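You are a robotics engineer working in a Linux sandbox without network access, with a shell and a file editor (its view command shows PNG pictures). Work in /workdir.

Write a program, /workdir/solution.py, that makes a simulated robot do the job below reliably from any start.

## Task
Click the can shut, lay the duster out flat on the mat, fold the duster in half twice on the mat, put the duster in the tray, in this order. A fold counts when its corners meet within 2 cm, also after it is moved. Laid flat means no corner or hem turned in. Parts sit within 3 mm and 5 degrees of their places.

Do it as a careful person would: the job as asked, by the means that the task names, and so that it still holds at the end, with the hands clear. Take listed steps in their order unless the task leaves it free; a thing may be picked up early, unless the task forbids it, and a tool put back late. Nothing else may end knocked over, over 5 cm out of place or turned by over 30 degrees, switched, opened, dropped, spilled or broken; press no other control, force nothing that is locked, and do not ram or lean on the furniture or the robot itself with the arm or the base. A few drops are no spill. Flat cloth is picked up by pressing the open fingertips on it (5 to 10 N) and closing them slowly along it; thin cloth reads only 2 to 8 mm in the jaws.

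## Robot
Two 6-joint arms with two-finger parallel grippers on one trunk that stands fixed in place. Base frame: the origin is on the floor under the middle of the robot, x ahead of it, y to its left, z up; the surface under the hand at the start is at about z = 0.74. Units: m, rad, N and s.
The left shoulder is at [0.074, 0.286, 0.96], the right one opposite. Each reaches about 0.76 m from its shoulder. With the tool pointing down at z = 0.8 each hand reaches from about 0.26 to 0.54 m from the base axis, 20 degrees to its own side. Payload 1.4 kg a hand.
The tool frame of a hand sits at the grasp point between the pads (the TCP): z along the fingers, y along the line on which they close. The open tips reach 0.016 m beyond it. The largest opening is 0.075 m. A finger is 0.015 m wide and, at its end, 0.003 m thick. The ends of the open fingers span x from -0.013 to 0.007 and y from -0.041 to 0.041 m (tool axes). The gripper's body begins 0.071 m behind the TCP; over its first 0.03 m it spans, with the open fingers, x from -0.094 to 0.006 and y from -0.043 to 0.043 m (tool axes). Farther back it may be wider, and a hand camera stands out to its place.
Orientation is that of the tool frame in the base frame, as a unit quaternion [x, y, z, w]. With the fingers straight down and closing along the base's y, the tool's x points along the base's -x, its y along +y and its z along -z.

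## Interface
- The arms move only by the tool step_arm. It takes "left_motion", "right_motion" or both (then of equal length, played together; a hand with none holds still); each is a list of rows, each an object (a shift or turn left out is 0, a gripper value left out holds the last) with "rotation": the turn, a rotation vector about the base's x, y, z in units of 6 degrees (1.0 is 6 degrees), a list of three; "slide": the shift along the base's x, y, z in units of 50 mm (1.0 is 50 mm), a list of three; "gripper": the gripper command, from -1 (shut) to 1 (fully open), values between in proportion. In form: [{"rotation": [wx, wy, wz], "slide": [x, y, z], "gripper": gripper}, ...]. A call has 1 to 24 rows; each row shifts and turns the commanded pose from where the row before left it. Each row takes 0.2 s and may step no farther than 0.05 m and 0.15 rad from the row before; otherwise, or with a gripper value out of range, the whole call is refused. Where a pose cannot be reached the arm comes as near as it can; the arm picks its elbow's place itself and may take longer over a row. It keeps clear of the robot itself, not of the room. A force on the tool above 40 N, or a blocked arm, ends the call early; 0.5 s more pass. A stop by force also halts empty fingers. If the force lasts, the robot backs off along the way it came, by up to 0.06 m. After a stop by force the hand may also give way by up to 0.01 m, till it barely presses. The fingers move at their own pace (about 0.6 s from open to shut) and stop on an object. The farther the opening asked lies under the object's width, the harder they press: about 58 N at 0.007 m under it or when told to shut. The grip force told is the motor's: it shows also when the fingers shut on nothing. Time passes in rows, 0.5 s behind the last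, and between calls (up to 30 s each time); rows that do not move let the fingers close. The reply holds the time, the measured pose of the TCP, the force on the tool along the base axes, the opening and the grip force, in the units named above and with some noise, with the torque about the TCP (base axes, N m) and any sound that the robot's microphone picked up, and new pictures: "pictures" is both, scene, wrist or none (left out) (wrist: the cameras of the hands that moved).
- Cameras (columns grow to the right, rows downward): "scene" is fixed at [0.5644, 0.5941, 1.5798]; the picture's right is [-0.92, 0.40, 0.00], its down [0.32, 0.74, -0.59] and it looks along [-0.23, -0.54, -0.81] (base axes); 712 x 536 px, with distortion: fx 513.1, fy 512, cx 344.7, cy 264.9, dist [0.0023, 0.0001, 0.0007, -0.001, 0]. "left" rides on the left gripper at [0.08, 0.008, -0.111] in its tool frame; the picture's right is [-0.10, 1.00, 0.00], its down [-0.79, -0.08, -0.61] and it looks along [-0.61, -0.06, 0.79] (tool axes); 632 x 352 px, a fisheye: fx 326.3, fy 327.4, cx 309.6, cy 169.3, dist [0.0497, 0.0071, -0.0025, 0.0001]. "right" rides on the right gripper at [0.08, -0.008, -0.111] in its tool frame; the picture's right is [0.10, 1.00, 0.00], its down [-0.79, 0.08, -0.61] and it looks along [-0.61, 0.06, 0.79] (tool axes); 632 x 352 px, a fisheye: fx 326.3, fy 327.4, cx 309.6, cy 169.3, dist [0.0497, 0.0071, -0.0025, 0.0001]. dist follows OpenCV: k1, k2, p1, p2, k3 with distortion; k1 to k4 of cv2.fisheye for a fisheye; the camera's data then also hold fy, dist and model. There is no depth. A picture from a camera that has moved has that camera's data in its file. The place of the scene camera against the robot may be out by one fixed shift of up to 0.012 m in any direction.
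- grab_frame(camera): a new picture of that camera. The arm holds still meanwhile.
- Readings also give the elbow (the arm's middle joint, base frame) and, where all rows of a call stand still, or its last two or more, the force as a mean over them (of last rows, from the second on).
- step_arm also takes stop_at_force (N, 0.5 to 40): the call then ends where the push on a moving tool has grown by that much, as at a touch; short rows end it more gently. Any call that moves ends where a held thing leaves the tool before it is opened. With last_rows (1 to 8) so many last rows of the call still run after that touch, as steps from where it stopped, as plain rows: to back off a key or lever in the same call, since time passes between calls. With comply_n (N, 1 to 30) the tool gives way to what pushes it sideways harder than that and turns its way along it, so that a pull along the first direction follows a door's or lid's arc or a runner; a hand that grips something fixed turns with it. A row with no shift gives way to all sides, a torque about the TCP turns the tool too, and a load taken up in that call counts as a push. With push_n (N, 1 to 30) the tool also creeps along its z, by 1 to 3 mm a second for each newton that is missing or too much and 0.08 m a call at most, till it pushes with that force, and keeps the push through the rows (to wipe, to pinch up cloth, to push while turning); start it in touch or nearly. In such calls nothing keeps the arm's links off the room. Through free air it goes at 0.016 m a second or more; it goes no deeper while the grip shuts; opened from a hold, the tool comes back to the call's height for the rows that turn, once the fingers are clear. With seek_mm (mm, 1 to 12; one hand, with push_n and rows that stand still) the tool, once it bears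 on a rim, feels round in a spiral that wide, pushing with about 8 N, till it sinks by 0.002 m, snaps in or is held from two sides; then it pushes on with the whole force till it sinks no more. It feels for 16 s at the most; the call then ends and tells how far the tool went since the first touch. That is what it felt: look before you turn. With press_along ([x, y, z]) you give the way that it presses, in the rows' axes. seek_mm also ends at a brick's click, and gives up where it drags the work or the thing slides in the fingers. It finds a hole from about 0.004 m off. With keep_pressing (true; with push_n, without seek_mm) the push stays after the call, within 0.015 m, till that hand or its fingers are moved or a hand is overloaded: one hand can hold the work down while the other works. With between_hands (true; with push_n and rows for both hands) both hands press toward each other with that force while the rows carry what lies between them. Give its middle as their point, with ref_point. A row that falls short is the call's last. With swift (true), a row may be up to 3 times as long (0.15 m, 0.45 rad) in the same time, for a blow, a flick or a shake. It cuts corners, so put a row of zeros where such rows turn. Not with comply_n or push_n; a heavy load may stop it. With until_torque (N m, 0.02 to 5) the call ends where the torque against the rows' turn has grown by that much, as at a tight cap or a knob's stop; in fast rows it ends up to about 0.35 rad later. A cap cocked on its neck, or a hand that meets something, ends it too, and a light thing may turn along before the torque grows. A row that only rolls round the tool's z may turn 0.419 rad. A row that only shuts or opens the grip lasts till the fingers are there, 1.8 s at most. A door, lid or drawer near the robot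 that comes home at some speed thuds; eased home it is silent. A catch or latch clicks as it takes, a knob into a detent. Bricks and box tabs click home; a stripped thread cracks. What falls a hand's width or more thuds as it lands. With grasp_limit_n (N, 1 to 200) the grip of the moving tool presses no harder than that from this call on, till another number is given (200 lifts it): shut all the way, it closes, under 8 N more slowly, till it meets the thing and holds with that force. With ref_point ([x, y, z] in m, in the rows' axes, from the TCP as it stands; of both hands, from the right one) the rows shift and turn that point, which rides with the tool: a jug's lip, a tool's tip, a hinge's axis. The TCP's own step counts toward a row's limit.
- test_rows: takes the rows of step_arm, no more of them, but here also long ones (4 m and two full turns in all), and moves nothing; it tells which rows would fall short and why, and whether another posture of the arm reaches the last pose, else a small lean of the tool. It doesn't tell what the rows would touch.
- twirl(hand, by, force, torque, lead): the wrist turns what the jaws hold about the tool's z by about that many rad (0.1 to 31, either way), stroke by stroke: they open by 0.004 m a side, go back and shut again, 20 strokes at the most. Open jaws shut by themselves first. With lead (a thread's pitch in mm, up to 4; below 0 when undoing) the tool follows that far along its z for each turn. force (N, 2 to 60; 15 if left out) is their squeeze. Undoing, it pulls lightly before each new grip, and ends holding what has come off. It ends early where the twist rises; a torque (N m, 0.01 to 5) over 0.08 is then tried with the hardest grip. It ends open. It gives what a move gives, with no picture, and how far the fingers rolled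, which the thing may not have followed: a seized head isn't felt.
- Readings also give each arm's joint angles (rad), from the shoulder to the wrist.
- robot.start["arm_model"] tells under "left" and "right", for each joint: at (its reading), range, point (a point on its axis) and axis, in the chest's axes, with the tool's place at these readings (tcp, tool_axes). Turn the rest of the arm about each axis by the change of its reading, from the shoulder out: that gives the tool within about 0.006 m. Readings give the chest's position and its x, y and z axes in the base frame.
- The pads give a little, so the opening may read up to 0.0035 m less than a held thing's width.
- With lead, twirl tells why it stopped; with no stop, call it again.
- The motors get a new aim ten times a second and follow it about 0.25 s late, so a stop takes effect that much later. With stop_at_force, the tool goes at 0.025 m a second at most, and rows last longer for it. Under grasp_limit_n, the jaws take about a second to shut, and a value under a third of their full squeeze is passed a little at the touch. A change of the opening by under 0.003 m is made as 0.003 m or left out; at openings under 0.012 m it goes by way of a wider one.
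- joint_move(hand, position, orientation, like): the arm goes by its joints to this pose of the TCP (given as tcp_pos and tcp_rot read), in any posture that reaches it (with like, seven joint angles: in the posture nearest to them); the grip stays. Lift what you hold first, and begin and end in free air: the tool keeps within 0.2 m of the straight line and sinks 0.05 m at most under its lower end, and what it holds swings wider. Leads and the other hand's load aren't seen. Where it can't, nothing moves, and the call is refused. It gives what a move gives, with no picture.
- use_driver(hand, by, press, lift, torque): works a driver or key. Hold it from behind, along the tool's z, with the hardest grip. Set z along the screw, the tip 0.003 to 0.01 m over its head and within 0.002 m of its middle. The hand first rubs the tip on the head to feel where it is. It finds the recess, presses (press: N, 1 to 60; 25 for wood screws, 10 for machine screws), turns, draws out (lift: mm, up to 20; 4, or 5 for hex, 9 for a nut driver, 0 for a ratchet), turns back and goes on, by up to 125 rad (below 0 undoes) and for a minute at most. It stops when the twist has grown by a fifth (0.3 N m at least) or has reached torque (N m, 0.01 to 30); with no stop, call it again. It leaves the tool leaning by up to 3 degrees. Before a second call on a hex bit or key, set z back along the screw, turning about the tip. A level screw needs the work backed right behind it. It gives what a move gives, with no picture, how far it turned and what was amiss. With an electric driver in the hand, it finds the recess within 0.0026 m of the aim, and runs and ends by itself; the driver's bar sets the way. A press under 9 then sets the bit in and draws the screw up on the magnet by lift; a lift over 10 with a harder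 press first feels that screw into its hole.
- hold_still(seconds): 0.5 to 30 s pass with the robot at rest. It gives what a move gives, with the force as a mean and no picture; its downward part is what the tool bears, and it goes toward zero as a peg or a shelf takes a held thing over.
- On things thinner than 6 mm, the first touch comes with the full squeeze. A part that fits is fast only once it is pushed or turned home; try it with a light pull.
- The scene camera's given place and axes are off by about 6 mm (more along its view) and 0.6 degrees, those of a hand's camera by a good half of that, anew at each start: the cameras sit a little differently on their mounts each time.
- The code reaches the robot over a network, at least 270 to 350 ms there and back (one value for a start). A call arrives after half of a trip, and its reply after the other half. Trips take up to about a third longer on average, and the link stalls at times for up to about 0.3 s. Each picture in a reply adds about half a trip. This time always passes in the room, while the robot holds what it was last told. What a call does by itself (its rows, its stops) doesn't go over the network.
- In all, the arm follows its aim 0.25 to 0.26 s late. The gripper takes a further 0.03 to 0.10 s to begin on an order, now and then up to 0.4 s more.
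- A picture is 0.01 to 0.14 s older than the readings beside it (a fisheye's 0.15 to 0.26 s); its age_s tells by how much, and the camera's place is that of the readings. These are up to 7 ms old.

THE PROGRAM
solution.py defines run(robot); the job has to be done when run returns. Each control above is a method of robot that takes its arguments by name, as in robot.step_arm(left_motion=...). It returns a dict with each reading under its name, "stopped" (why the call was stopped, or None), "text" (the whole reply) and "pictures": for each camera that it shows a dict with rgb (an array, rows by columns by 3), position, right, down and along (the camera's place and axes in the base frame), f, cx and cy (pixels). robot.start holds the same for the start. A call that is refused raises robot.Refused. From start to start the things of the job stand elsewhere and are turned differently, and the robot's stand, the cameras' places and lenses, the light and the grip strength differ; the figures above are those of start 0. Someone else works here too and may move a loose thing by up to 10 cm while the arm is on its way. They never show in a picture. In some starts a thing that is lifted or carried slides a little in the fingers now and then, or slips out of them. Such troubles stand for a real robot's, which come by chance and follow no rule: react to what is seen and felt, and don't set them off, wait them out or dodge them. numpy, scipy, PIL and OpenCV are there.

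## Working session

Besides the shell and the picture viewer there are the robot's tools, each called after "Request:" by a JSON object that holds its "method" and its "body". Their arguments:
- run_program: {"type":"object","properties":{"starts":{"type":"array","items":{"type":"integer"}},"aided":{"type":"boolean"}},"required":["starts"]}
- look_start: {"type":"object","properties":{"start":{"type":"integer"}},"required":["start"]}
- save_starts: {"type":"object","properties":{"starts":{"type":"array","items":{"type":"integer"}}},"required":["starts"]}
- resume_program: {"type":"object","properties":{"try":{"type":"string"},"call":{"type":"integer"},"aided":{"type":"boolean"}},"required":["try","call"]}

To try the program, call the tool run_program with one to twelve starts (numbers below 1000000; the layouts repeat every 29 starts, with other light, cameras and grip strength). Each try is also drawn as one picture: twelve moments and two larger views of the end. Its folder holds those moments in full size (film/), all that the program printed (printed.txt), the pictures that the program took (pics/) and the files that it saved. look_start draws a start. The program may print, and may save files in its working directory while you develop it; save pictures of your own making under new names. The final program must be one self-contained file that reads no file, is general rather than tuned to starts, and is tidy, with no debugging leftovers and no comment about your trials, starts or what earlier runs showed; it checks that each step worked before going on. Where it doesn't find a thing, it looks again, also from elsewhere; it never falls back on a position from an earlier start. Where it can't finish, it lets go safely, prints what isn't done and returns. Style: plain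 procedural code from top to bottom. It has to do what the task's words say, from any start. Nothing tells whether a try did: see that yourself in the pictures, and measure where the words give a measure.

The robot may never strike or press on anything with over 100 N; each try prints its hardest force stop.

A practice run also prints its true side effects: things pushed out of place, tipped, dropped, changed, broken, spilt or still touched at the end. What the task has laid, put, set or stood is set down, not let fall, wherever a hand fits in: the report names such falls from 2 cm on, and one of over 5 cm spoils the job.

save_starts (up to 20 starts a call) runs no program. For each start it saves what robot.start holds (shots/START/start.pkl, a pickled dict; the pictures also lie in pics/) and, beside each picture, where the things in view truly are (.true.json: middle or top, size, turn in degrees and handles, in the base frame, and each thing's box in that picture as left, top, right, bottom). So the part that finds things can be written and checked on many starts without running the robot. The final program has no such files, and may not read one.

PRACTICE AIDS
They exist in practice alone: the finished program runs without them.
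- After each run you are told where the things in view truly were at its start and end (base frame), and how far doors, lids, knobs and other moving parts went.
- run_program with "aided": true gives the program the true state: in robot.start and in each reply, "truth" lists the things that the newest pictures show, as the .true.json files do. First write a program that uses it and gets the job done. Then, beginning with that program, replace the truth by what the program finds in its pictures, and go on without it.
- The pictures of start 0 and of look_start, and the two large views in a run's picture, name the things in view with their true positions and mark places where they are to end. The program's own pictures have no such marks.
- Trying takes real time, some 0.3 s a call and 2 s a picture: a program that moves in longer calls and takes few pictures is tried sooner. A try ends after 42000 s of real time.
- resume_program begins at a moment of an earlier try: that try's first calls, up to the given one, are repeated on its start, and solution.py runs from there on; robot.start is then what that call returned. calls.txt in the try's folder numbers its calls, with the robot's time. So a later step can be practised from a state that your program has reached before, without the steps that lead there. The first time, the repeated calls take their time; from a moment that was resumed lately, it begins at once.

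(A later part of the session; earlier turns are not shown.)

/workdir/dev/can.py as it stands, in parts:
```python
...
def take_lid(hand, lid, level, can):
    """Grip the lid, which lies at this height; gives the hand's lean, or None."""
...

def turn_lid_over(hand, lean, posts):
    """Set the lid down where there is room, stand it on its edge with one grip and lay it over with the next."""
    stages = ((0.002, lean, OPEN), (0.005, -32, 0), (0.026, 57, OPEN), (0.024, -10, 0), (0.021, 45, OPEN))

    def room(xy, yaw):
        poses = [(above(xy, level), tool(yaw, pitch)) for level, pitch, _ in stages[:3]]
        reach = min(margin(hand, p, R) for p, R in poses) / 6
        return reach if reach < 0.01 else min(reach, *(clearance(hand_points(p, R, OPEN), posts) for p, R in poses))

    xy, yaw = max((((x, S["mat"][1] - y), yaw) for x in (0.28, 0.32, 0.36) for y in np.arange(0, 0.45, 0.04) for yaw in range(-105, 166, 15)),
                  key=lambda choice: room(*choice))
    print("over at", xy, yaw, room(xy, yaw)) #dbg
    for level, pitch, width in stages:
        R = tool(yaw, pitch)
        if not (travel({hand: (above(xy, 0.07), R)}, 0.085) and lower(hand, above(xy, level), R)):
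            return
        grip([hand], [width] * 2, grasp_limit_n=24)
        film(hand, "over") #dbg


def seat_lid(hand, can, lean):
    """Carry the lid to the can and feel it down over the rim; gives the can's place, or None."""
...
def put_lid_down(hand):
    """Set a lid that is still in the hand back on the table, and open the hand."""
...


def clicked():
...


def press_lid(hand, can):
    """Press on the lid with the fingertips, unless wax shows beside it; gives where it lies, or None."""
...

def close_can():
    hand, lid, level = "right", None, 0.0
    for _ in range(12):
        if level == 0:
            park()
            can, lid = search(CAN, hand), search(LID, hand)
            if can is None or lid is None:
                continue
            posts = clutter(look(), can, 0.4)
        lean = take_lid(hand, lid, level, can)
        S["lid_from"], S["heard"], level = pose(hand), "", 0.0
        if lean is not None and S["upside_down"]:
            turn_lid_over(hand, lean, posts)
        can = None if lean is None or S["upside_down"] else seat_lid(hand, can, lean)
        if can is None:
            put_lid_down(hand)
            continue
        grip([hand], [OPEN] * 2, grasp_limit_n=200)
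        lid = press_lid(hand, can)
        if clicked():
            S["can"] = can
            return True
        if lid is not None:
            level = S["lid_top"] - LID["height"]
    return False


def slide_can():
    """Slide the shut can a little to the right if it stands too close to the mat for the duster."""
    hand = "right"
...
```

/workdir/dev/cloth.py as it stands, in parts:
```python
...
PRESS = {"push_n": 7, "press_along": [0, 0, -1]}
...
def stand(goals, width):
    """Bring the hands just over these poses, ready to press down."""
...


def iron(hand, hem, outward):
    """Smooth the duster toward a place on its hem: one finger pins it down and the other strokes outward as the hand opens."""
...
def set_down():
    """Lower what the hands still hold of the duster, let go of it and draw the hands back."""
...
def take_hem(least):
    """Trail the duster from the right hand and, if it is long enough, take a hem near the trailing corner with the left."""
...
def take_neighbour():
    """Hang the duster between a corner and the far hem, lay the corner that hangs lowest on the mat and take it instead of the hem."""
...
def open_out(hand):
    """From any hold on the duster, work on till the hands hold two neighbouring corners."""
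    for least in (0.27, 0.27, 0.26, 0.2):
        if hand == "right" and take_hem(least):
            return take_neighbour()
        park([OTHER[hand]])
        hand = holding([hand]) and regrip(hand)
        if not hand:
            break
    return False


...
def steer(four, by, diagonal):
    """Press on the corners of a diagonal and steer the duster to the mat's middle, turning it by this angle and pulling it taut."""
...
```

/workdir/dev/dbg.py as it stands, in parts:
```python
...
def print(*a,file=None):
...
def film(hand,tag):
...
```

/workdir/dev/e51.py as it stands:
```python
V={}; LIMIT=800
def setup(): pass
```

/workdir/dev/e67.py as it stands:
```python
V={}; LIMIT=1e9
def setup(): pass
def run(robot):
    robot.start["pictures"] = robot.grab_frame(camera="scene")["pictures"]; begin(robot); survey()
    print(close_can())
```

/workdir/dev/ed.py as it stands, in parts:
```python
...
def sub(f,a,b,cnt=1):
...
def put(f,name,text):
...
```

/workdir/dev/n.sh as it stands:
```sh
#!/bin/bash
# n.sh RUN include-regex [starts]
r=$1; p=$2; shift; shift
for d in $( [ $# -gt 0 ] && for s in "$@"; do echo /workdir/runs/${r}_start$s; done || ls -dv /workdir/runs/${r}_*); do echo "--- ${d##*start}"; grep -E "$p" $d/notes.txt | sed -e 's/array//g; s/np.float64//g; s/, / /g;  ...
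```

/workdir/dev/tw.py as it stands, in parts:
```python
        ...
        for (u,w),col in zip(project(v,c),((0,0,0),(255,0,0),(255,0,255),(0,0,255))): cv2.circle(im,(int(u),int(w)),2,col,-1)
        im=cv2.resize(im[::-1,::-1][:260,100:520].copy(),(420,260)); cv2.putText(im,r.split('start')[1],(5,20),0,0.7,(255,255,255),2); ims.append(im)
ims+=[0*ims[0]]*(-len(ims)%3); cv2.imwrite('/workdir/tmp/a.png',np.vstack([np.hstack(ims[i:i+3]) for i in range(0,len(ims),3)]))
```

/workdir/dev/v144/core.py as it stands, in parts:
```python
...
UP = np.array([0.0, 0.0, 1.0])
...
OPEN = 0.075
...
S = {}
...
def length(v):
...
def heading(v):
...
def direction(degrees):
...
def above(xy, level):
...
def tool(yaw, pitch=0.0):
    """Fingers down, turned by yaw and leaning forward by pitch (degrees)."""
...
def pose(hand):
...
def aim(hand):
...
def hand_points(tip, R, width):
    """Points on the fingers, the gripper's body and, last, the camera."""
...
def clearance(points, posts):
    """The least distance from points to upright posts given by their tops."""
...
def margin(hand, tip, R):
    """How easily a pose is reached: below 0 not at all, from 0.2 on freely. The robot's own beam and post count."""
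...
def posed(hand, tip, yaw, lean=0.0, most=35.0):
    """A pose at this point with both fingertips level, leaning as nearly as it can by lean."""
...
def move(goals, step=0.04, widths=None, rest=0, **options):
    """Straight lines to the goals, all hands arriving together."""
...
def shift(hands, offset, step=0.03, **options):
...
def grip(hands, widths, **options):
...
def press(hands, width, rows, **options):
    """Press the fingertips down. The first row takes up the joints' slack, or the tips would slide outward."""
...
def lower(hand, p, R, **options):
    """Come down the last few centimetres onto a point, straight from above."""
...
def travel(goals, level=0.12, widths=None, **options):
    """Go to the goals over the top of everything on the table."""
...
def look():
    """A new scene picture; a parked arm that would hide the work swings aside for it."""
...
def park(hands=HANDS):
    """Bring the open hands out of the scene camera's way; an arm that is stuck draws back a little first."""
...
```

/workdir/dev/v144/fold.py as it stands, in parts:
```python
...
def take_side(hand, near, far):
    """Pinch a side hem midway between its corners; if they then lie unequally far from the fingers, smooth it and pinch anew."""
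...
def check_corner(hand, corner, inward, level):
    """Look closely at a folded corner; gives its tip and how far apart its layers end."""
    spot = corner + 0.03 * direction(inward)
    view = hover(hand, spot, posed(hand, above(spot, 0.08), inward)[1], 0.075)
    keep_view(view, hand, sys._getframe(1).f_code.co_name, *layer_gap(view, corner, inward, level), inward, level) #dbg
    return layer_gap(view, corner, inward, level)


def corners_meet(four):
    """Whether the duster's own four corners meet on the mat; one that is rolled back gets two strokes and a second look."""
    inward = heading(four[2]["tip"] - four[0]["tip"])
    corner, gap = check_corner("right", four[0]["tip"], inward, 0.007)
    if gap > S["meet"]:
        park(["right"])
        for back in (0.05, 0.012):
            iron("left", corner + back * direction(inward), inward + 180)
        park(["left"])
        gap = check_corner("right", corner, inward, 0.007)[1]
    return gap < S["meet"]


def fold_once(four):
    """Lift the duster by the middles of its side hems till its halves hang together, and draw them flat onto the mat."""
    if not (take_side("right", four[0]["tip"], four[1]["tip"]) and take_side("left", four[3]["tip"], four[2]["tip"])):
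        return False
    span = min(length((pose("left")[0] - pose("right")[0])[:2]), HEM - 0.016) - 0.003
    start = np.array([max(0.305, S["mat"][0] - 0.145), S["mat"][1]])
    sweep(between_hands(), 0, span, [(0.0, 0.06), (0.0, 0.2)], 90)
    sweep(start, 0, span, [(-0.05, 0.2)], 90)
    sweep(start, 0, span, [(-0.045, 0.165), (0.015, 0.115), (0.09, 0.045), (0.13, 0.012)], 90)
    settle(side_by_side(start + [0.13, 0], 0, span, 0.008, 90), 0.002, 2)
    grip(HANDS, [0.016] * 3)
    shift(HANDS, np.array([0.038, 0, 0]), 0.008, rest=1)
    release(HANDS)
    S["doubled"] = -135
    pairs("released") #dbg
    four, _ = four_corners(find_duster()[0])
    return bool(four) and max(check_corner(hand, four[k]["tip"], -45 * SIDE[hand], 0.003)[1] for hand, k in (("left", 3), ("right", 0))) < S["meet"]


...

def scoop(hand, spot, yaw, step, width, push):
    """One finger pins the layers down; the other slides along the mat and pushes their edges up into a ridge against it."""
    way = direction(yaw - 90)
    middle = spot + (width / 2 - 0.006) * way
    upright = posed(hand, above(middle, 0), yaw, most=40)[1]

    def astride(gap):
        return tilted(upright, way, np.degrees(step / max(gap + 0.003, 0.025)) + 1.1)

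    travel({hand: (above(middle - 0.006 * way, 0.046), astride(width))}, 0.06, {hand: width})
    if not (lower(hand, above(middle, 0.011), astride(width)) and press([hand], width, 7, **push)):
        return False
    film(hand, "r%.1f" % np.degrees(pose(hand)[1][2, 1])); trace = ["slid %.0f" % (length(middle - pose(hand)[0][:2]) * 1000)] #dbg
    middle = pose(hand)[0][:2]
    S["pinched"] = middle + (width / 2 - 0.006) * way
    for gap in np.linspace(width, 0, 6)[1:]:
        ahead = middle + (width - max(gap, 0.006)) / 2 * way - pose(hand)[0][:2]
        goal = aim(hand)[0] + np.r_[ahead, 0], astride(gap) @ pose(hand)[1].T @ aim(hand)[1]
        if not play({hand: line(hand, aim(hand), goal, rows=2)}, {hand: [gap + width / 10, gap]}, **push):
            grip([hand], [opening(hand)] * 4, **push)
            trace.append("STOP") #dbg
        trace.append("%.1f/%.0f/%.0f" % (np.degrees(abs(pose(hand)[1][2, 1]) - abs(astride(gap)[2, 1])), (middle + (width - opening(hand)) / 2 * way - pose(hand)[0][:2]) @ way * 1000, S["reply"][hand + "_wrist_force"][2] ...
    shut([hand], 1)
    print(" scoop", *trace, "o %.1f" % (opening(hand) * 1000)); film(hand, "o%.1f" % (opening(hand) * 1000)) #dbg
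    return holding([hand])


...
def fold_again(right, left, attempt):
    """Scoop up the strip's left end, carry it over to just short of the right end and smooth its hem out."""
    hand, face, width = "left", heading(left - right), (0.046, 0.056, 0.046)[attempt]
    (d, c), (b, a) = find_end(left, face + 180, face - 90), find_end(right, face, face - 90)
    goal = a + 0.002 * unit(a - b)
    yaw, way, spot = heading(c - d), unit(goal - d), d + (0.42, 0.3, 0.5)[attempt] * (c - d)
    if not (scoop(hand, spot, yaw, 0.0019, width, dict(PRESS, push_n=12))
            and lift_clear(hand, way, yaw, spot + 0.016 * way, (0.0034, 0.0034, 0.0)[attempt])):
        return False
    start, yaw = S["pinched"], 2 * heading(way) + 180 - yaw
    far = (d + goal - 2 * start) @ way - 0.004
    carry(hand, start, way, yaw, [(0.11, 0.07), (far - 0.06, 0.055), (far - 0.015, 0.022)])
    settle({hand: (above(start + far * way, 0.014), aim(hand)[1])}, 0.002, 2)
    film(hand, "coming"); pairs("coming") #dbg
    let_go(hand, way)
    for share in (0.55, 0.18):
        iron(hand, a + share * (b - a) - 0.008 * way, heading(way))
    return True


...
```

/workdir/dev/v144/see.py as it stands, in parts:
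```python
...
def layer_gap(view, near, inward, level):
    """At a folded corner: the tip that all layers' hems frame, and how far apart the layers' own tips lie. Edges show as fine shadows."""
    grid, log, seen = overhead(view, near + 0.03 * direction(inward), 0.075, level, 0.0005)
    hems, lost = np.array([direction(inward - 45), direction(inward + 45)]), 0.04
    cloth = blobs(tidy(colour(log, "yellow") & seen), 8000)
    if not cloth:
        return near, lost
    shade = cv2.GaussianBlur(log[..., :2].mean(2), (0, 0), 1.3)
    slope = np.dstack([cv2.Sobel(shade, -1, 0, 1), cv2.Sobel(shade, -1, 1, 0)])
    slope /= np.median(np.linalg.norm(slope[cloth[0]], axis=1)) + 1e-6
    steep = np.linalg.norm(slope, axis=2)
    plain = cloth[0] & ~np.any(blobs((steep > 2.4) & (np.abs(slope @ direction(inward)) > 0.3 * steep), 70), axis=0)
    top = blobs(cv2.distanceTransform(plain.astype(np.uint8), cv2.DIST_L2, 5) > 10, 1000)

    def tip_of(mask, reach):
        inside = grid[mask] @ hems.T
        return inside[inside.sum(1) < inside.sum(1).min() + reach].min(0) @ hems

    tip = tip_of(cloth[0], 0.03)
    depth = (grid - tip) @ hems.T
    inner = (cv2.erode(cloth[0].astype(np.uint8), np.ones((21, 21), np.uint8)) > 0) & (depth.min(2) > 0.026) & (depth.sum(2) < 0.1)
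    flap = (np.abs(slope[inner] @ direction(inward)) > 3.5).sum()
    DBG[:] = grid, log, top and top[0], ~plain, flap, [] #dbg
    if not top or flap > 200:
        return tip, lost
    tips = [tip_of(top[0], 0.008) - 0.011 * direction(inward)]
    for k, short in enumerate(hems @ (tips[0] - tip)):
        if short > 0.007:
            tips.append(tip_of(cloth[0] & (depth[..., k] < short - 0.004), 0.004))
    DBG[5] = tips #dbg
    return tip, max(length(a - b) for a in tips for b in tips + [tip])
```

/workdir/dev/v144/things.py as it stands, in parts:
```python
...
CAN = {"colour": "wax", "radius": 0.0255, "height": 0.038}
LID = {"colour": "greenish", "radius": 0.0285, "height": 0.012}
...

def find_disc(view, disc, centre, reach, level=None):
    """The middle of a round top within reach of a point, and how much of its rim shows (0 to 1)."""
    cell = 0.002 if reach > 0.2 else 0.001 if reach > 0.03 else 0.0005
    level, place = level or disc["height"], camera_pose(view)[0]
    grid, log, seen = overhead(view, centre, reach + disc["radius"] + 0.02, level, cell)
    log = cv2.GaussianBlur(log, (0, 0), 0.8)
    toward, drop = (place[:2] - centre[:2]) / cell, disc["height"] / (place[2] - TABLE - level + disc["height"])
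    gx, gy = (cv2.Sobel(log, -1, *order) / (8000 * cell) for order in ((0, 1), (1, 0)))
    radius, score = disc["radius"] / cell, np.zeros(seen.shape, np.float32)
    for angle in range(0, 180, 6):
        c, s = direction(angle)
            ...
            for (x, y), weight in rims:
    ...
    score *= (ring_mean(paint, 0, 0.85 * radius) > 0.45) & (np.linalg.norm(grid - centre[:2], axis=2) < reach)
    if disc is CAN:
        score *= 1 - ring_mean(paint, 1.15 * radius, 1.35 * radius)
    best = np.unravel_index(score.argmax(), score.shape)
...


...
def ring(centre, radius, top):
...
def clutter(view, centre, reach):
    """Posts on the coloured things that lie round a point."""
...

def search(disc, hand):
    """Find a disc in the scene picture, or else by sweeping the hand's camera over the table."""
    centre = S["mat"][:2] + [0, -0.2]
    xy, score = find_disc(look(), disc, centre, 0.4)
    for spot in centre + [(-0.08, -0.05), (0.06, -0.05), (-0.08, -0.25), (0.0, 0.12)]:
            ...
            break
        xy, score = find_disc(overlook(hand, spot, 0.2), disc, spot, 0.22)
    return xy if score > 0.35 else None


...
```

View /workdir/tmp/a.png

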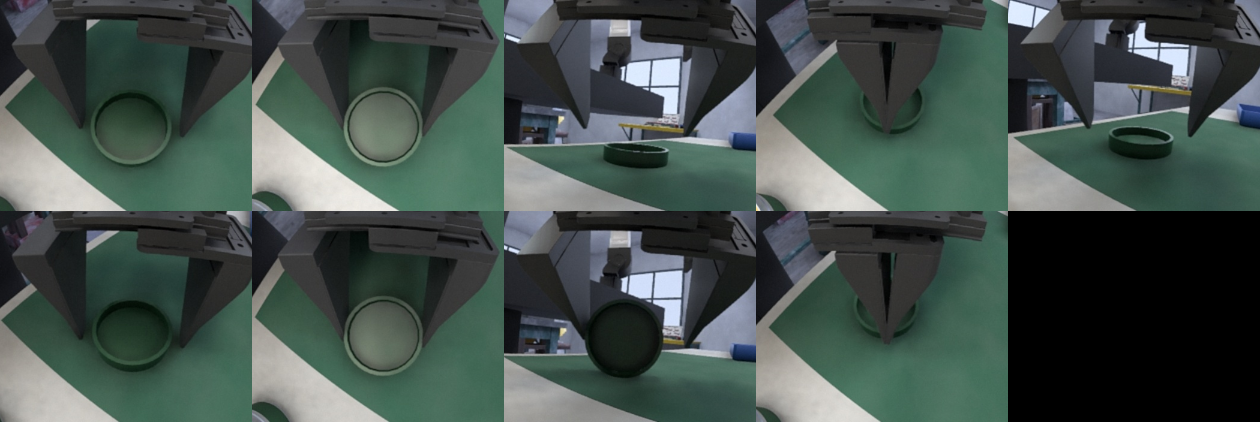

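```bash
cd /workdir/dev; python3 - <<'P'
exec(open('ed.py').read())
put('can.py','turn_lid_over','''def roomiest(hand, places, level, lean, posts):
    """The pose with this lean, at one of these places, that is freest of the posts and of the arm's limits."""
    def room(choice):
        reach = margin(hand, *choice) / 6
        return reach if reach < 0.01 else min(reach, clearance(hand_points(*choice, OPEN), posts))

    return max(((above(xy, level), tool(yaw, lean)) for xy in places for yaw in range(-105, 166, 15)), key=room)


def turn_lid_over(hand, can, lean, posts):
    """Rest the lid on the can, take it anew leaning far back, and set it down on its edge leaning forward, so that it tips over."""
    others = posts[np.linalg.norm(posts[:, :2] - can, axis=1) > 0.075]
    places = [(x, S["mat"][1] - y) for x in (0.28, 0.32, 0.36, 0.4) for y in np.arange(0, 0.45, 0.04)]
    for (p, R), width in ((roomiest(hand, [can], 0.04, lean, others), OPEN), (roomiest(hand, [can], 0.045, -54, others), 0),
                          (roomiest(hand, places, 0.028, 60, np.vstack([posts, ring(can, 0.03, 0.04)])), OPEN)):
        if not (travel({hand: (p + 0.04 * UP, R)}) and lower(hand, p, R)):
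            return
        grip([hand], [width] * 2, grasp_limit_n=24)
        film(hand, "over") #dbg
''')
sub('can.py','turn_lid_over(hand, lean, posts)','turn_lid_over(hand, can, lean, posts)')
P
sed 's/for _ in range(12):/for _ in range(2):/' can.py > /tmp/can3.py; ./mk.sh core.py things.py /tmp/can3.py tray.py see.py cloth.py fold.py main.py dbg.py e67.py
```

```text
dups ['play', 'fold_once', 'run', 'report', 'pairs']
shadow cloth in layer_gap
```

Request:
{"method": "resume_program", "body": {"try": "144_start151", "call": 28, "aided": true}}

```text
start 151: the program ran to its end; ended at 190 s after 50 calls; force stops 0; side effects: none; picture: runs/149_start151/film.png
truly, at the start (base frame, m): wax can middle [0.288, -0.099, 0.759], turned 99.0 degrees; wax can lid middle [0.339, -0.221, 0.746], turned 3.0 degrees; duster middle [0.506, -0.135, 0.758], its own corners [[0.462, -0.106, 0.741], [0.407, -0.159, 0.755], [0.55, -0.11, 0.746], [0.535, -0.039, 0.743]], 23% lying open; mat top [0.41, 0.155, 0.74], turned -90.0 degrees; tray top [0.474, 0.404, 0.744], turned -83.0 degrees; crayon middle [0.321, -0.311, 0.748], turned -20.0 degrees
truly, at the end (base frame, m): wax can middle [0.289, -0.099, 0.759], turned 99.0 degrees; wax can lid middle [0.383, 0.109, 0.746], turned -63.0 degrees; duster middle [0.506, -0.135, 0.758], its own corners [[0.462, -0.106, 0.741], [0.407, -0.159, 0.755], [0.55, -0.11, 0.746], [0.535, -0.039, 0.743]], 23% lying open; mat top [0.41, 0.155, 0.74], turned -90.0 degrees; tray top [0.474, 0.404, 0.744], turned -83.0 degrees; crayon middle [0.321, -0.311, 0.748], turned -20.0 degrees; tray middle [0.474, 0.404, 0.755], turned -83.0 degrees
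```

```bash
cd /workdir/runs/149_*; cat notes.txt; grep "turn_lid" log.txt | cut -c1-100
```

```text
False
132 travel<turn_lid_over r [ 284 -105   80] d[-1  3  0] y-270 p-10 r0.6 f[-1  1  1] o57.4  
134 lower<turn_lid_over r [ 284 -104   61] d[-2  2 -1] y-270 p-10 r0.5 f[0 0 2] o57.4  
136 lower<turn_lid_over r [ 284 -102   42] d[-4  1 -1] y-269 p-10 r0.2 f[0 0 1] o57.4  
141 turn_lid_over<close_can r [ 281 -102   38] d[-5  0 -3] y-270 p-10 r0.3 f[ 1 -1  2] o75.0  
150 travel<turn_lid_over r [ 281 -104   84] d[1 2 1] y-90 p-54 r-0.1 f[1 0 2] o75.0  
152 lower<turn_lid_over r [ 284 -104   65] d[-1  2  0] y-90 p-54 r-0.2 f[-2  0  2] o75.0  
154 lower<turn_lid_over r [ 284 -102   47] d[-3  2  0] y-90 p-54 r0.2 f[-1 -2  1] o75.0  
158 turn_lid_over<close_can r [ 281 -102   45] d[-3  1 -2] y-90 p-54 r0.0 f[-1  0  3] o57.4  
166 travel<turn_lid_over r [400 108  64] d[0 4 4] y16 p58 r-1.0 f[0 0 2] o57.2  
168 lower<turn_lid_over r [400 108  44] d[0 4 4] y15 p58 r-1.1 f[0 0 1] o57.2  
171 lower<turn_lid_over r [399 111  29] d[-1  4  2] y15 p60 r0.7 f[0 0 2] o57.2  
175 turn_lid_over<close_can r [400 113  29] d[-3  2 -1] y15 p60 r-0.4 f[-1  0  1] o75.0  
```

```bash
cd /workdir/runs/149_*; python3 -c "
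import cv2,glob,numpy as np
ims=[cv2.resize(cv2.imread(f)[:,106:526],(315,264)) for f in sorted(glob.glob('w*.jpg'))[:3]]+[cv2.resize(cv2.imread(sorted(glob.glob('pics/*right.png'))[-1])[::-1,::-1][:,106:526].copy(),(315,264))]
cv2.imwrite('/workdir/tmp/a.png',np.hstack(ims))"; tail -4 log.txt | cut -c1-100
```

```text
177 put_lid_down<close_can r [400 113  29] d[-3  2 -1] y15 p60 r-0.4 f[0 0 1] o75.0  
182 travel<park l [221 410 228] d[-1  0  2] y20 p-0 r-0.1 f[-2 -2 -1] o75.0 r [ 220 -411  232] d[ 0 
188 travel<take_lid r [290 -93 121] d[-2  2  1] y43 p-0 r-0.0 f[-2 -3 -1] o75.0  
190 put_lid_down<close_can r [290 -93 121] d[-2  2  1] y43 p-0 r-0.1 f[-2 -2  0] o75.0  
```

View /workdir/tmp/a.png

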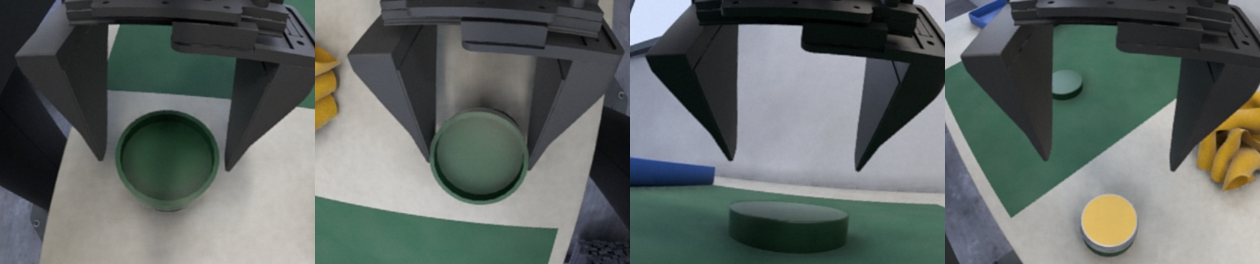

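```bash
cd /workdir/dev; python3 - <<'P'
exec(open('ed.py').read())
sub('can.py','np.arange(0, 0.45, 0.04)]','np.arange(0.22, 0.5, 0.03)]')
sub('things.py','def find_disc(view, disc, centre, reach, level=None):','def find_disc(view, disc, centre, reach, level=None, beside=(0, 0)):')
sub('things.py','''"""The middle of a round top within reach of a point, and how much of its rim shows (0 to 1)."""''','''"""The middle of a round top within reach of one point and clear of another, and how much of its rim shows (0 to 1)."""''')
sub('things.py','''    if disc is CAN:
        score *= 1 - ring_mean''','''    score *= np.linalg.norm(grid - beside, axis=2) > 0.04
    if disc is CAN:
        score *= 1 - ring_mean''')
sub('things.py','def search(disc, hand):','def search(disc, hand, **options):')
sub('things.py','find_disc(look(), disc, centre, 0.4)','find_disc(look(), disc, centre, 0.4, **options)')
sub('things.py','disc, spot, 0.22)','disc, spot, 0.22, **options)')
put('can.py','close_can','''def close_can():
    hand, level = "right", 0.0
    for _ in range(12):
        if level == 0:
            park()
            can = search(CAN, hand)
            if can is None and "can" in S:
                can, lid, level = S.pop("can"), None, 0.036
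            if can is None:
                continue
            lid, posts = can if level else search(LID, hand, beside=can), clutter(look(), can, 0.4)
            if lid is None:
                continue
        lean = take_lid(hand, lid, level, can)
        S["lid_from"], S["heard"], S["can"], level = pose(hand), "", can, 0.0
        if lean is not None and S["upside_down"]:
            turn_lid_over(hand, can, lean, posts)
        can = None if lean is None or S["upside_down"] else seat_lid(hand, can, lean)
        if can is None:
            put_lid_down(hand)
            continue
        grip([hand], [OPEN] * 2, grasp_limit_n=200)
        S["can"], lid = can, press_lid(hand, can)
        if clicked():
            return True
        if lid is not None:
            level = S["lid_top"] - LID["height"]
    return False
''')
sub('can.py','can, lid, level = S.pop("can"), None, 0.036','can, level = S["can"], 0.036')
sub('can.py','''def close_can():
''','''def close_can():
    """Put the lid on and press till it clicks. A can whose wax no longer shows has the lid lying loose on it."""
''')
P
sed 's/for _ in range(12):/for _ in range(3):/' can.py > /tmp/can3.py; ./mk.sh core.py things.py /tmp/can3.py tray.py see.py cloth.py fold.py main.py dbg.py e67.py
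```

```text
dups ['play', 'fold_once', 'run', 'report', 'pairs']
shadow cloth in layer_gap
```

Request:
{"method": "resume_program", "body": {"try": "144_start151", "call": 28, "aided": true}}

```text
start 151: the program ran to its end; ended at 270 s after 71 calls; force stops 0; side effects: none; picture: runs/150_start151/film.png
truly, at the start (base frame, m): wax can middle [0.288, -0.099, 0.759], turned 99.0 degrees; wax can lid middle [0.339, -0.221, 0.746], turned 3.0 degrees; duster middle [0.506, -0.135, 0.758], its own corners [[0.462, -0.106, 0.741], [0.407, -0.159, 0.755], [0.55, -0.11, 0.746], [0.535, -0.039, 0.743]], 23% lying open; mat top [0.41, 0.155, 0.74], turned -90.0 degrees; tray top [0.474, 0.404, 0.744], turned -83.0 degrees; crayon middle [0.321, -0.311, 0.748], turned -20.0 degrees
truly, at the end (base frame, m): wax can middle [0.293, -0.099, 0.759], turned 98.0 degrees; wax can lid middle [0.293, -0.099, 0.777], turned 11.0 degrees; duster middle [0.506, -0.135, 0.758], its own corners [[0.462, -0.106, 0.741], [0.407, -0.159, 0.755], [0.55, -0.11, 0.746], [0.535, -0.039, 0.743]], 23% lying open; mat top [0.41, 0.155, 0.74], turned -90.0 degrees; tray top [0.474, 0.404, 0.744], turned -83.0 degrees; crayon middle [0.321, -0.311, 0.748], turned -20.0 degrees; tray middle [0.474, 0.404, 0.755], turned -83.0 degrees
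```

```bash
cd /workdir/runs/150_*; cat notes.txt; cd /workdir/dev; cat sh.py; ./n.sh 144 'pinch|tail|regrip|next|hang|wedge|truly t' 138 141 | cut -c1-3500
```

```text
can [ 0.281 -0.101] 0.7409980893135071 [-0.002 -0.001]
224 seek r p[ 0.285 -0.1    0.778] aim[ 0.282 -0.101  0.762] f[1.2, 3.1, 10.4] o0.0571 
can [ 0.284 -0.1  ] 0.7352984547615051 [-0.001 -0.001]
251 seek r p[ 0.287 -0.102  0.776] aim[ 0.284 -0.087  0.76 ] f[0.2, 3.7, 10.0] o0.0571 
askew 0.00 [ 0.004 -0.001]
265 press r p[ 0.286 -0.102  0.783] aim[ 0.284 -0.074  0.74 ] f[0.2, -0.8, 21.2] o0.0196 
True
import sys,glob,cv2,numpy as np,os,re
# sh.py cols run regex [starts...] : the saved overhead shots
cols=int(sys.argv[1]); W=1260//cols; ims=[]
for r in ['/workdir/runs/%s_start%s'%(sys.argv[2],s) for s in sys.argv[4:]] or sorted(glob.glob('/workdir/runs/%s_*'%sys.argv[2]),key=lambda r:int(r.split('start')[1])):
    for f in sorted(glob.glob(r+'/s*.jpg')):
        b=os.path.basename(f)[1:-4]
        if re.search(sys.argv[3],b):
            im=cv2.resize(cv2.imread(f),(W,W),interpolation=cv2.INTER_AREA); t=r.split('start')[1]+':'+b.lstrip('0')
            cv2.putText(im,t,(2,11),0,.4,(0,0,0),3); cv2.putText(im,t,(2,11),0,.4,(255,255,255),1); ims.append(im)
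print(len(ims))
while len(ims)%cols: ims.append(0*ims[0])
cv2.imwrite('/workdir/tmp/a.png',np.vstack([np.hstack(ims[i:i+cols]) for i in range(0,len(ims),cols)]))
--- 138
#1 truly t=129 0.25 [9 17 10 11 12 19] z [0 2 0 0]| pinch right take_corner w 58 roll 0.0/0.6 lean -0 off -2 3 z 1.2 up 16 o 2.5|#2 hang 0.13 [23 21 16 16 10 35] z [21 42 21 7]| tail [0.343 0.191] 180 0 0 0.265|#3 hang 0.13 [25 22 17 17 10 37] z [21 43 21 7]| regrip [0.287 0.091] 99 0.06 0.08| pinch right take_corner w 58 roll 0.0/0.3 lean -0 off 1 1 z -0.4 up 14 o 1.8|#4 hang 0.15 [15 19 26 27 8 39] z [16 4 18 42]| tail [0.443 0.25 ] 124 0.12 0.04 0.329| pinch left <genexpr> w 40 roll 2.3/2.1 lean -0 off 0 0 z 1.1 up 21 o 0.0| pinch left <genexpr> w 40 roll 0.0/-0.1 lean -0 off 0 1 z 0.6 up 25 o 1.8| next [0.368 0.142] 89 0.2 0.16 0.267|#5 wedge 0.50 [24 17 27 27 7 36] z [0 0 0 5]| pinch left take_corner w 58 roll 0.0/-0.3 lean -0 off -0 -1 z -0.7 up 22 o 2.5|#6 truly t=415 0.97 [28 29 29 28 41 40] z [1 0 1 1]|#7 truly t=439 0.99 [29 29 29 29 41 41] z [1 0 1 1]|#8 truly t=439 0.99 [29 29 29 29 41 41] z [1 0 1 1]| pinch right take_side w 46 roll 0.0/-0.7 lean -0 off -1 -2 z -0.5 up 16 o 2.2| pinch left take_side w 46 roll 0.0/0.2 lean -0 off 0 0 z 0.4 up 22 o 2.5|#36 truly t=766 0.25 [3 4 1 1 2 3] z [2 3 1 1]| pinch left take_patch w 40 roll 0.0/-0.0 lean -0 off -0 -0 z 6.5 up 18 o 2.9|#37 hang 0.12 [22 20 1 2 3 20] z [43 25 41 42]| regrip [0.484 0.067] 91 0.025 0.04| pinch right take_corner w 45 roll 0.0/0.0 lean 32 off -1 0 z 0.4 up 13 o 1.8|#38 hang 0.11 [22 13 22 11 19 26] z [13 34 29 9]| tail [0.347 0.143] 180 0 0 0.214|#39 hang 0.12 [22 13 22 10 19 25] z [14 36 30 12]| regrip [0.347 0.027] 122 0.06 0.025| pinch right take_corner w 58 roll 0.0/0.3 lean -0 off 1 2 z 0.4 up 14 o 2.9|#40 hang 0.10 [14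 9 15 8 10 21] z [38 25 30 45]| tail [0.344 0.068] 180 0 0 0.144|#41 hang 0.11 [14 11 17 7 13 20] z [37 24 28 44]| regrip [0.461 0.106] 87 0.04 0.04|#42 hang 0.12 [19 6 18 8 21 18] z [12 30 31 16]| tail [0.423 0.16 ] 65 0.08 0.08 0.226| pinch left <genexpr> w 40 roll -1.6/-1.0 lean -0 off -0 3 z 2.8 up 16 o 1.8| next [0.421 0.217] 83 0.06 0.08 0.291|#43 wedge 0.47 [26 6 21 11 22 26] z [0 0 2 2]| pinch left take_corner w 58 roll 0.0/0.1 lean -0 off 0 -0 z -1.6 up 21 o 2.2|
--- 141
#1 truly t=98 0.25 [9 17 8 12 11 21] z [0 1 0 0]|#2 hang 0.16 [25 21 15 13 4 35] z [19 43 22 8]| tail [0.414 0.269] 82 0.12 0.06 0.338| pinch left <genexpr> w 40 roll -0.9/-0.7 lean 0 off 1 1 z 0.9 up 22 o 2.5| next [0.353 0.123] 91 0.2 0.2 0.267|#3 wedge 0.52 [27 25 16 25 9 32] z [0 5 0 0]| pinch left take_corner w 58 roll 0.0/-0.2 lean -0 off -3 -3 z 0.0 up 20 o 2.4|#4 truly t=268 0.93 [27 29 30 28 41 40] z [0 1 0 0]|#5 truly t=292 0.99 [30 29 29 28 42 41] z [0 1 0 0]|#6 truly t=292 0.99 [30 29 29 28 42 41] z [0 1 0 0]| pinch right take_side w 46 roll 0.0/-0.7 lean -0 off -2 -2 z 1.2 up 14 o 0.0| pinch right take_side w 46 roll 0.0/-0.1 lean 2 off 1 2 z 0.4 up 20 o 2.5| pinch left take_side w 46 roll 0.0/0.2 lean -0 off 0 2 z 1.3 up 19 o 2.2|#25 truly t=538 0.26 [2 1 1 2 2 1] z [1 1 0 1]| pinch right take_patch w 40 roll 0.0/-0.0 lean -0 off -0 0 z 4.1 up 17 o 1.6|#26 hang 0.12 [18 8 23 17 12 31] z [25 10 18 41]| tail [0.46 0.188] 180 0 0 0.273| pinch left <genexpr> w 40 roll -1.9/-1.8 lean 0 off -0 0 z 1.0 up 18 o 1.8| next [0.428 0.062] 91 0.08 0.06 0.164|#27 wedge 0.45 [18 4 27 17 15 31] z [0 0 0 2]|#28 truly t=623 0.49 [19 4 27 16 15 31] z [1 0 0 0]| pinch right take_corner w 58 roll 0.0/0.3 lean 12 off -3 1 z -0.9 up 14 o 2.4|#29 hang 0.13 [23 9 1 14 15 9] z [43 22 29 30]| tail [0.432 0.164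] 93 0.06 0.12 0.235|#30 hang 0.14 [24 7 7 18 21 8] z [42 19 21 24]| regrip [0.395 0.041] 95 0.025 0.08|#31 hang 0.12 [25 16 16 8 10 31] z [16 41 25 11]| tail [0.404 0.192] 87 0.04 0.06 0.252|#32 hang 0.12 [25 14 17 8 11 30] z [16 39 25 11]| regrip [0.376 0.064] 180 0 0|#33 hang 0.13 [20 10 16 10 26 11] z [39 21 14 29]| tail [0.399 0.123] 110 0.025 0.06 0.196|#34 hang 0.12 [21 9 16 11 27 10] z [37 17 10 26]| regrip [0.321 0.049] 180 0 0|#35 hang 0.14 [13 19 23 7 22 8] z [20 26 42 20]| tail [0.484 0.144] 107 0.025 0.08 0.243| pinch left <genexpr> w 40 roll -1.3/-1.3 lean -0 off 2 1 z 2.0 up 13 o 2.7| next [0.374 0.11 ] 116 0.04 0.12 0.237|#36 wedge 0.48 [20 21 22 25 28 6] z [2 4 2 0]| pinch left take_corner w 58 roll 0.0/-0.0 lean -0 off -1 -0 z 1.2 up 21 o 2.5|
```

```bash
cd /workdir/dev; sed -i 's/\[:260,100:520\].copy(),(420,260)/[152:,170:494].copy(),(420,260)/' tw.py; python3 tw.py 144 twice
```

```text
(no output)
```

View /workdir/tmp/a.png

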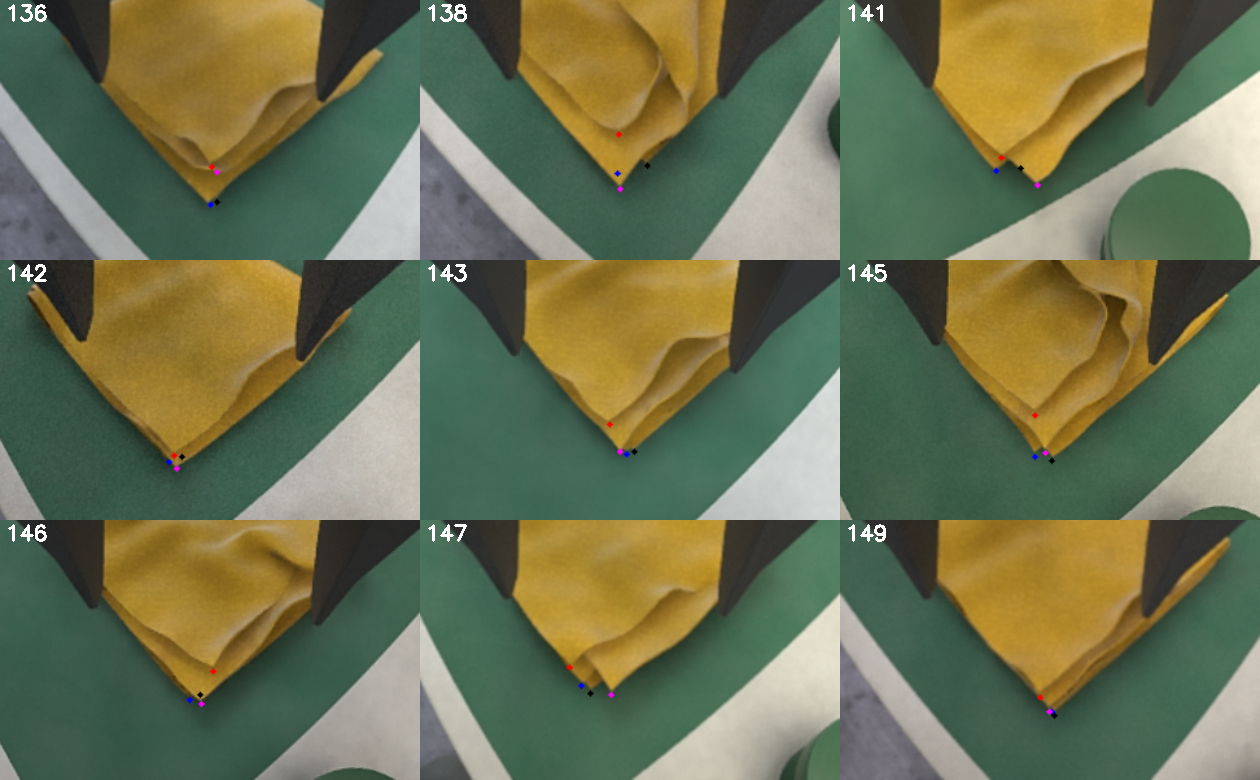

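```bash
cd /workdir/dev; python3 - <<'P'
exec(open('ed.py').read())
sub('see.py','''    """At a folded corner: the tip that all layers' hems frame, and how far apart the layers' own tips lie. Edges show as fine shadows."""''',
'''    """At a folded corner: the tip that all hems frame, how far apart the layers' tips lie, and the top one's. Edges show as fine shadows."""''')
sub('see.py','return near, lost\n','return near, lost, near\n')
sub('see.py','''    if not top or flap > 200:
        return tip, lost
''','''    if not top:
        return tip, lost, tip
''')
sub('see.py','return tip, max(length(a - b) for a in tips for b in tips + [tip])','return tip, lost if flap > 200 else max(length(a - b) for a in tips for b in tips + [tip]), tips[0]')
sub('fold.py','*layer_gap(view, corner, inward, level), inward','*layer_gap(view, corner, inward, level)[:2], inward')
sub('fold.py','gives its tip and how far apart its layers end.','gives its tip, how far apart its layers end and where the top one does.')
put('fold.py','corners_meet','''def tug(hand, spot, by, yaw):
    """Slide only the top layer along under a light fingertip."""
    if stand({hand: posed(hand, above(spot, 0.007), yaw)}, 0) and press([hand], 0, 7, **dict(PRESS, push_n=3)):
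        shift([hand], np.r_[by, 0], 0.004, rest=1, **dict(PRESS, push_n=3))
    move({hand: (above(pose(hand)[0], 0.06), aim(hand)[1])}, 0.02)


def corners_meet(four):
    """Whether the duster's own four corners meet on the mat; a top one that falls short is tugged, one that is rolled back stroked."""
    inward = heading(four[2]["tip"] - four[0]["tip"])
    corner, gap, top = check_corner("right", four[0]["tip"], inward, 0.007)
    for attempt in range(3):
        if gap < S["meet"] - 0.002 * (attempt == 0):
            break
        if attempt != 1 and 0.006 < length(corner - top) < 0.035:
            print(" tug", (corner - top) * 1000) #dbg
            tug("right", top + 0.022 * direction(inward), corner - top, inward)
        elif attempt < 2:
            park(["right"])
            for back in (0.05, 0.012):
                iron("left", corner + back * direction(inward), inward + 180)
            park(["left"])
        corner, gap, top = check_corner("right", corner, inward, 0.007)
    return gap < S["meet"]
''')
P
for s in 141 143 147; do grep -m1 -B3 "hover" <(sed -n '/iron<fold_again/,$p' ../runs/144_start$s/log.txt) | cut -c1-40 | tail -2; done; cat e66.py | head -20
```

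```text
482 travel<park l [216 409 230] d[4 1 0]
488 travel<hover r [383 -48  78] d[-2 -3
551 travel<park l [220 411 231] d[ 0 -1 
556 travel<hover r [316 -65  76] d[ 5  0
435 travel<park l [216 411 230] d[ 4 -1 
440 travel<hover r [335 -77  76] d[ 4 -1
V={}; LIMIT=9999
def setup(): pass
def run(robot):
    V.update(pop_queue()); restore(robot, "141_start141"); print(V); span=0.265
    start = np.array([0.27, S["mat"][1]])
    sweep(start, 0, span, [(0.0, HANG)])
    sweep(start, 0, span, [(0.0, 0.26), (0.08, 0.18)])
    sweep(start, 0, span + 0.018, [(0.22, 0.08), (0.28, 0.035), (0.315, 0.012)], 60)
    four, sides = four_corners(find_duster()[0]); report("laid"); print(sides)
    for hand, share in (("right", 0.12), ("left", 0.5), ("left", 0.88)):
        iron(hand, four[1]["point"] + share * (four[2]["point"] - four[1]["point"]) + [0.02, 0], 0)
        park([hand]); report("iron")
    smooth(True)
```

```bash
cd /workdir/dev; for r in 112 116 141 144; do python3 rel.py $r 2>/dev/null | grep -oE "flat t=[0-9]+(\|m[^|]*)+(\|[LR] [^|]*)*" | grep -E "mr.*mr|ml.*ml"; done
```

```text
flat t=1013|mr6/-15:3|mr9/-14:3|ml1/1:-7|L 2,1,15 g1|R 0,7,5 g16
flat t=315|mr-3/-34:-34|mr2/-18:-18|ml3/4:4|L -12,3,-3 g3|R 12,2,5 g9
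flat t=1270|mr-6/-24:-28|mr2/-10:-14|ml3/-1:-4|L -8,4,-2 g5|R -12,1,0 g4
flat t=423|mr3/-27:-20|mr4/-5:4|ml2/-2:-2|L -11,-3,-2 g5|R -3,0,0 g0
flat t=507|mr-2/8:3|mr1/8:3|ml2/-9:-3|L -3,-1,2 g0|R -5,0,12 g1
flat t=1394|mr-6/-17:-25|mr4/10:3|ml2/-4:-2|L -5,15,0 g5|R -15,26,15 g36 e18
flat t=313|mr-6/-29:-30|mr2/-26:-27|mr8/-28:-29|mr2/-26:-28
flat t=449|mr-1/-32:-33|mr3/-33:-36|mr3/-4:-9|ml3/-3:-1|L -11,-15,5 g16|R 27,-12,0 g26
```

```bash
cd /workdir/dev; python3 - <<'P'
exec(open('ed.py').read())
sub('cloth.py','''        if hand == "right" and take_hem(least):
            return take_neighbour()
''','''        if hand == "right" and take_hem(least) and take_neighbour():
            return True
''')
sub('fold.py','''take_side("left", four[3]["tip"], four[2]["tip"])):
        return False
''','''take_side("left", four[3]["tip"], four[2]["tip"])):
        set_down()
        steer(four, 90, 0)
        return False
''')
sub('fold.py','(0.42, 0.3, 0.5)[attempt]','(0.42, 0.4, 0.5)[attempt]')
sub('fold.py','def scoop(hand, spot, yaw, step, width, push):','def scoop(hand, spot, yaw, step, width, push, draw=0.0):')
sub('fold.py','middle = spot + (width / 2 - 0.006) * way','middle = spot + (width / 2 - 0.006 - draw) * way')
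sub('fold.py','''    middle = pose(hand)[0][:2]
    S["pinched"]''','''    middle = pose(hand)[0][:2] + draw * way
    S["pinched"]''')
sub('fold.py','dict(PRESS, push_n=12))','dict(PRESS, push_n=12), 0.005)')
P
sed -i 's/LIMIT=800/LIMIT=1800/' e51.py; ./m.sh e51.py
```

```text
dups ['play', 'fold_once', 'report', 'pairs']
shadow cloth in layer_gap
undefined run {'refusal'}
```

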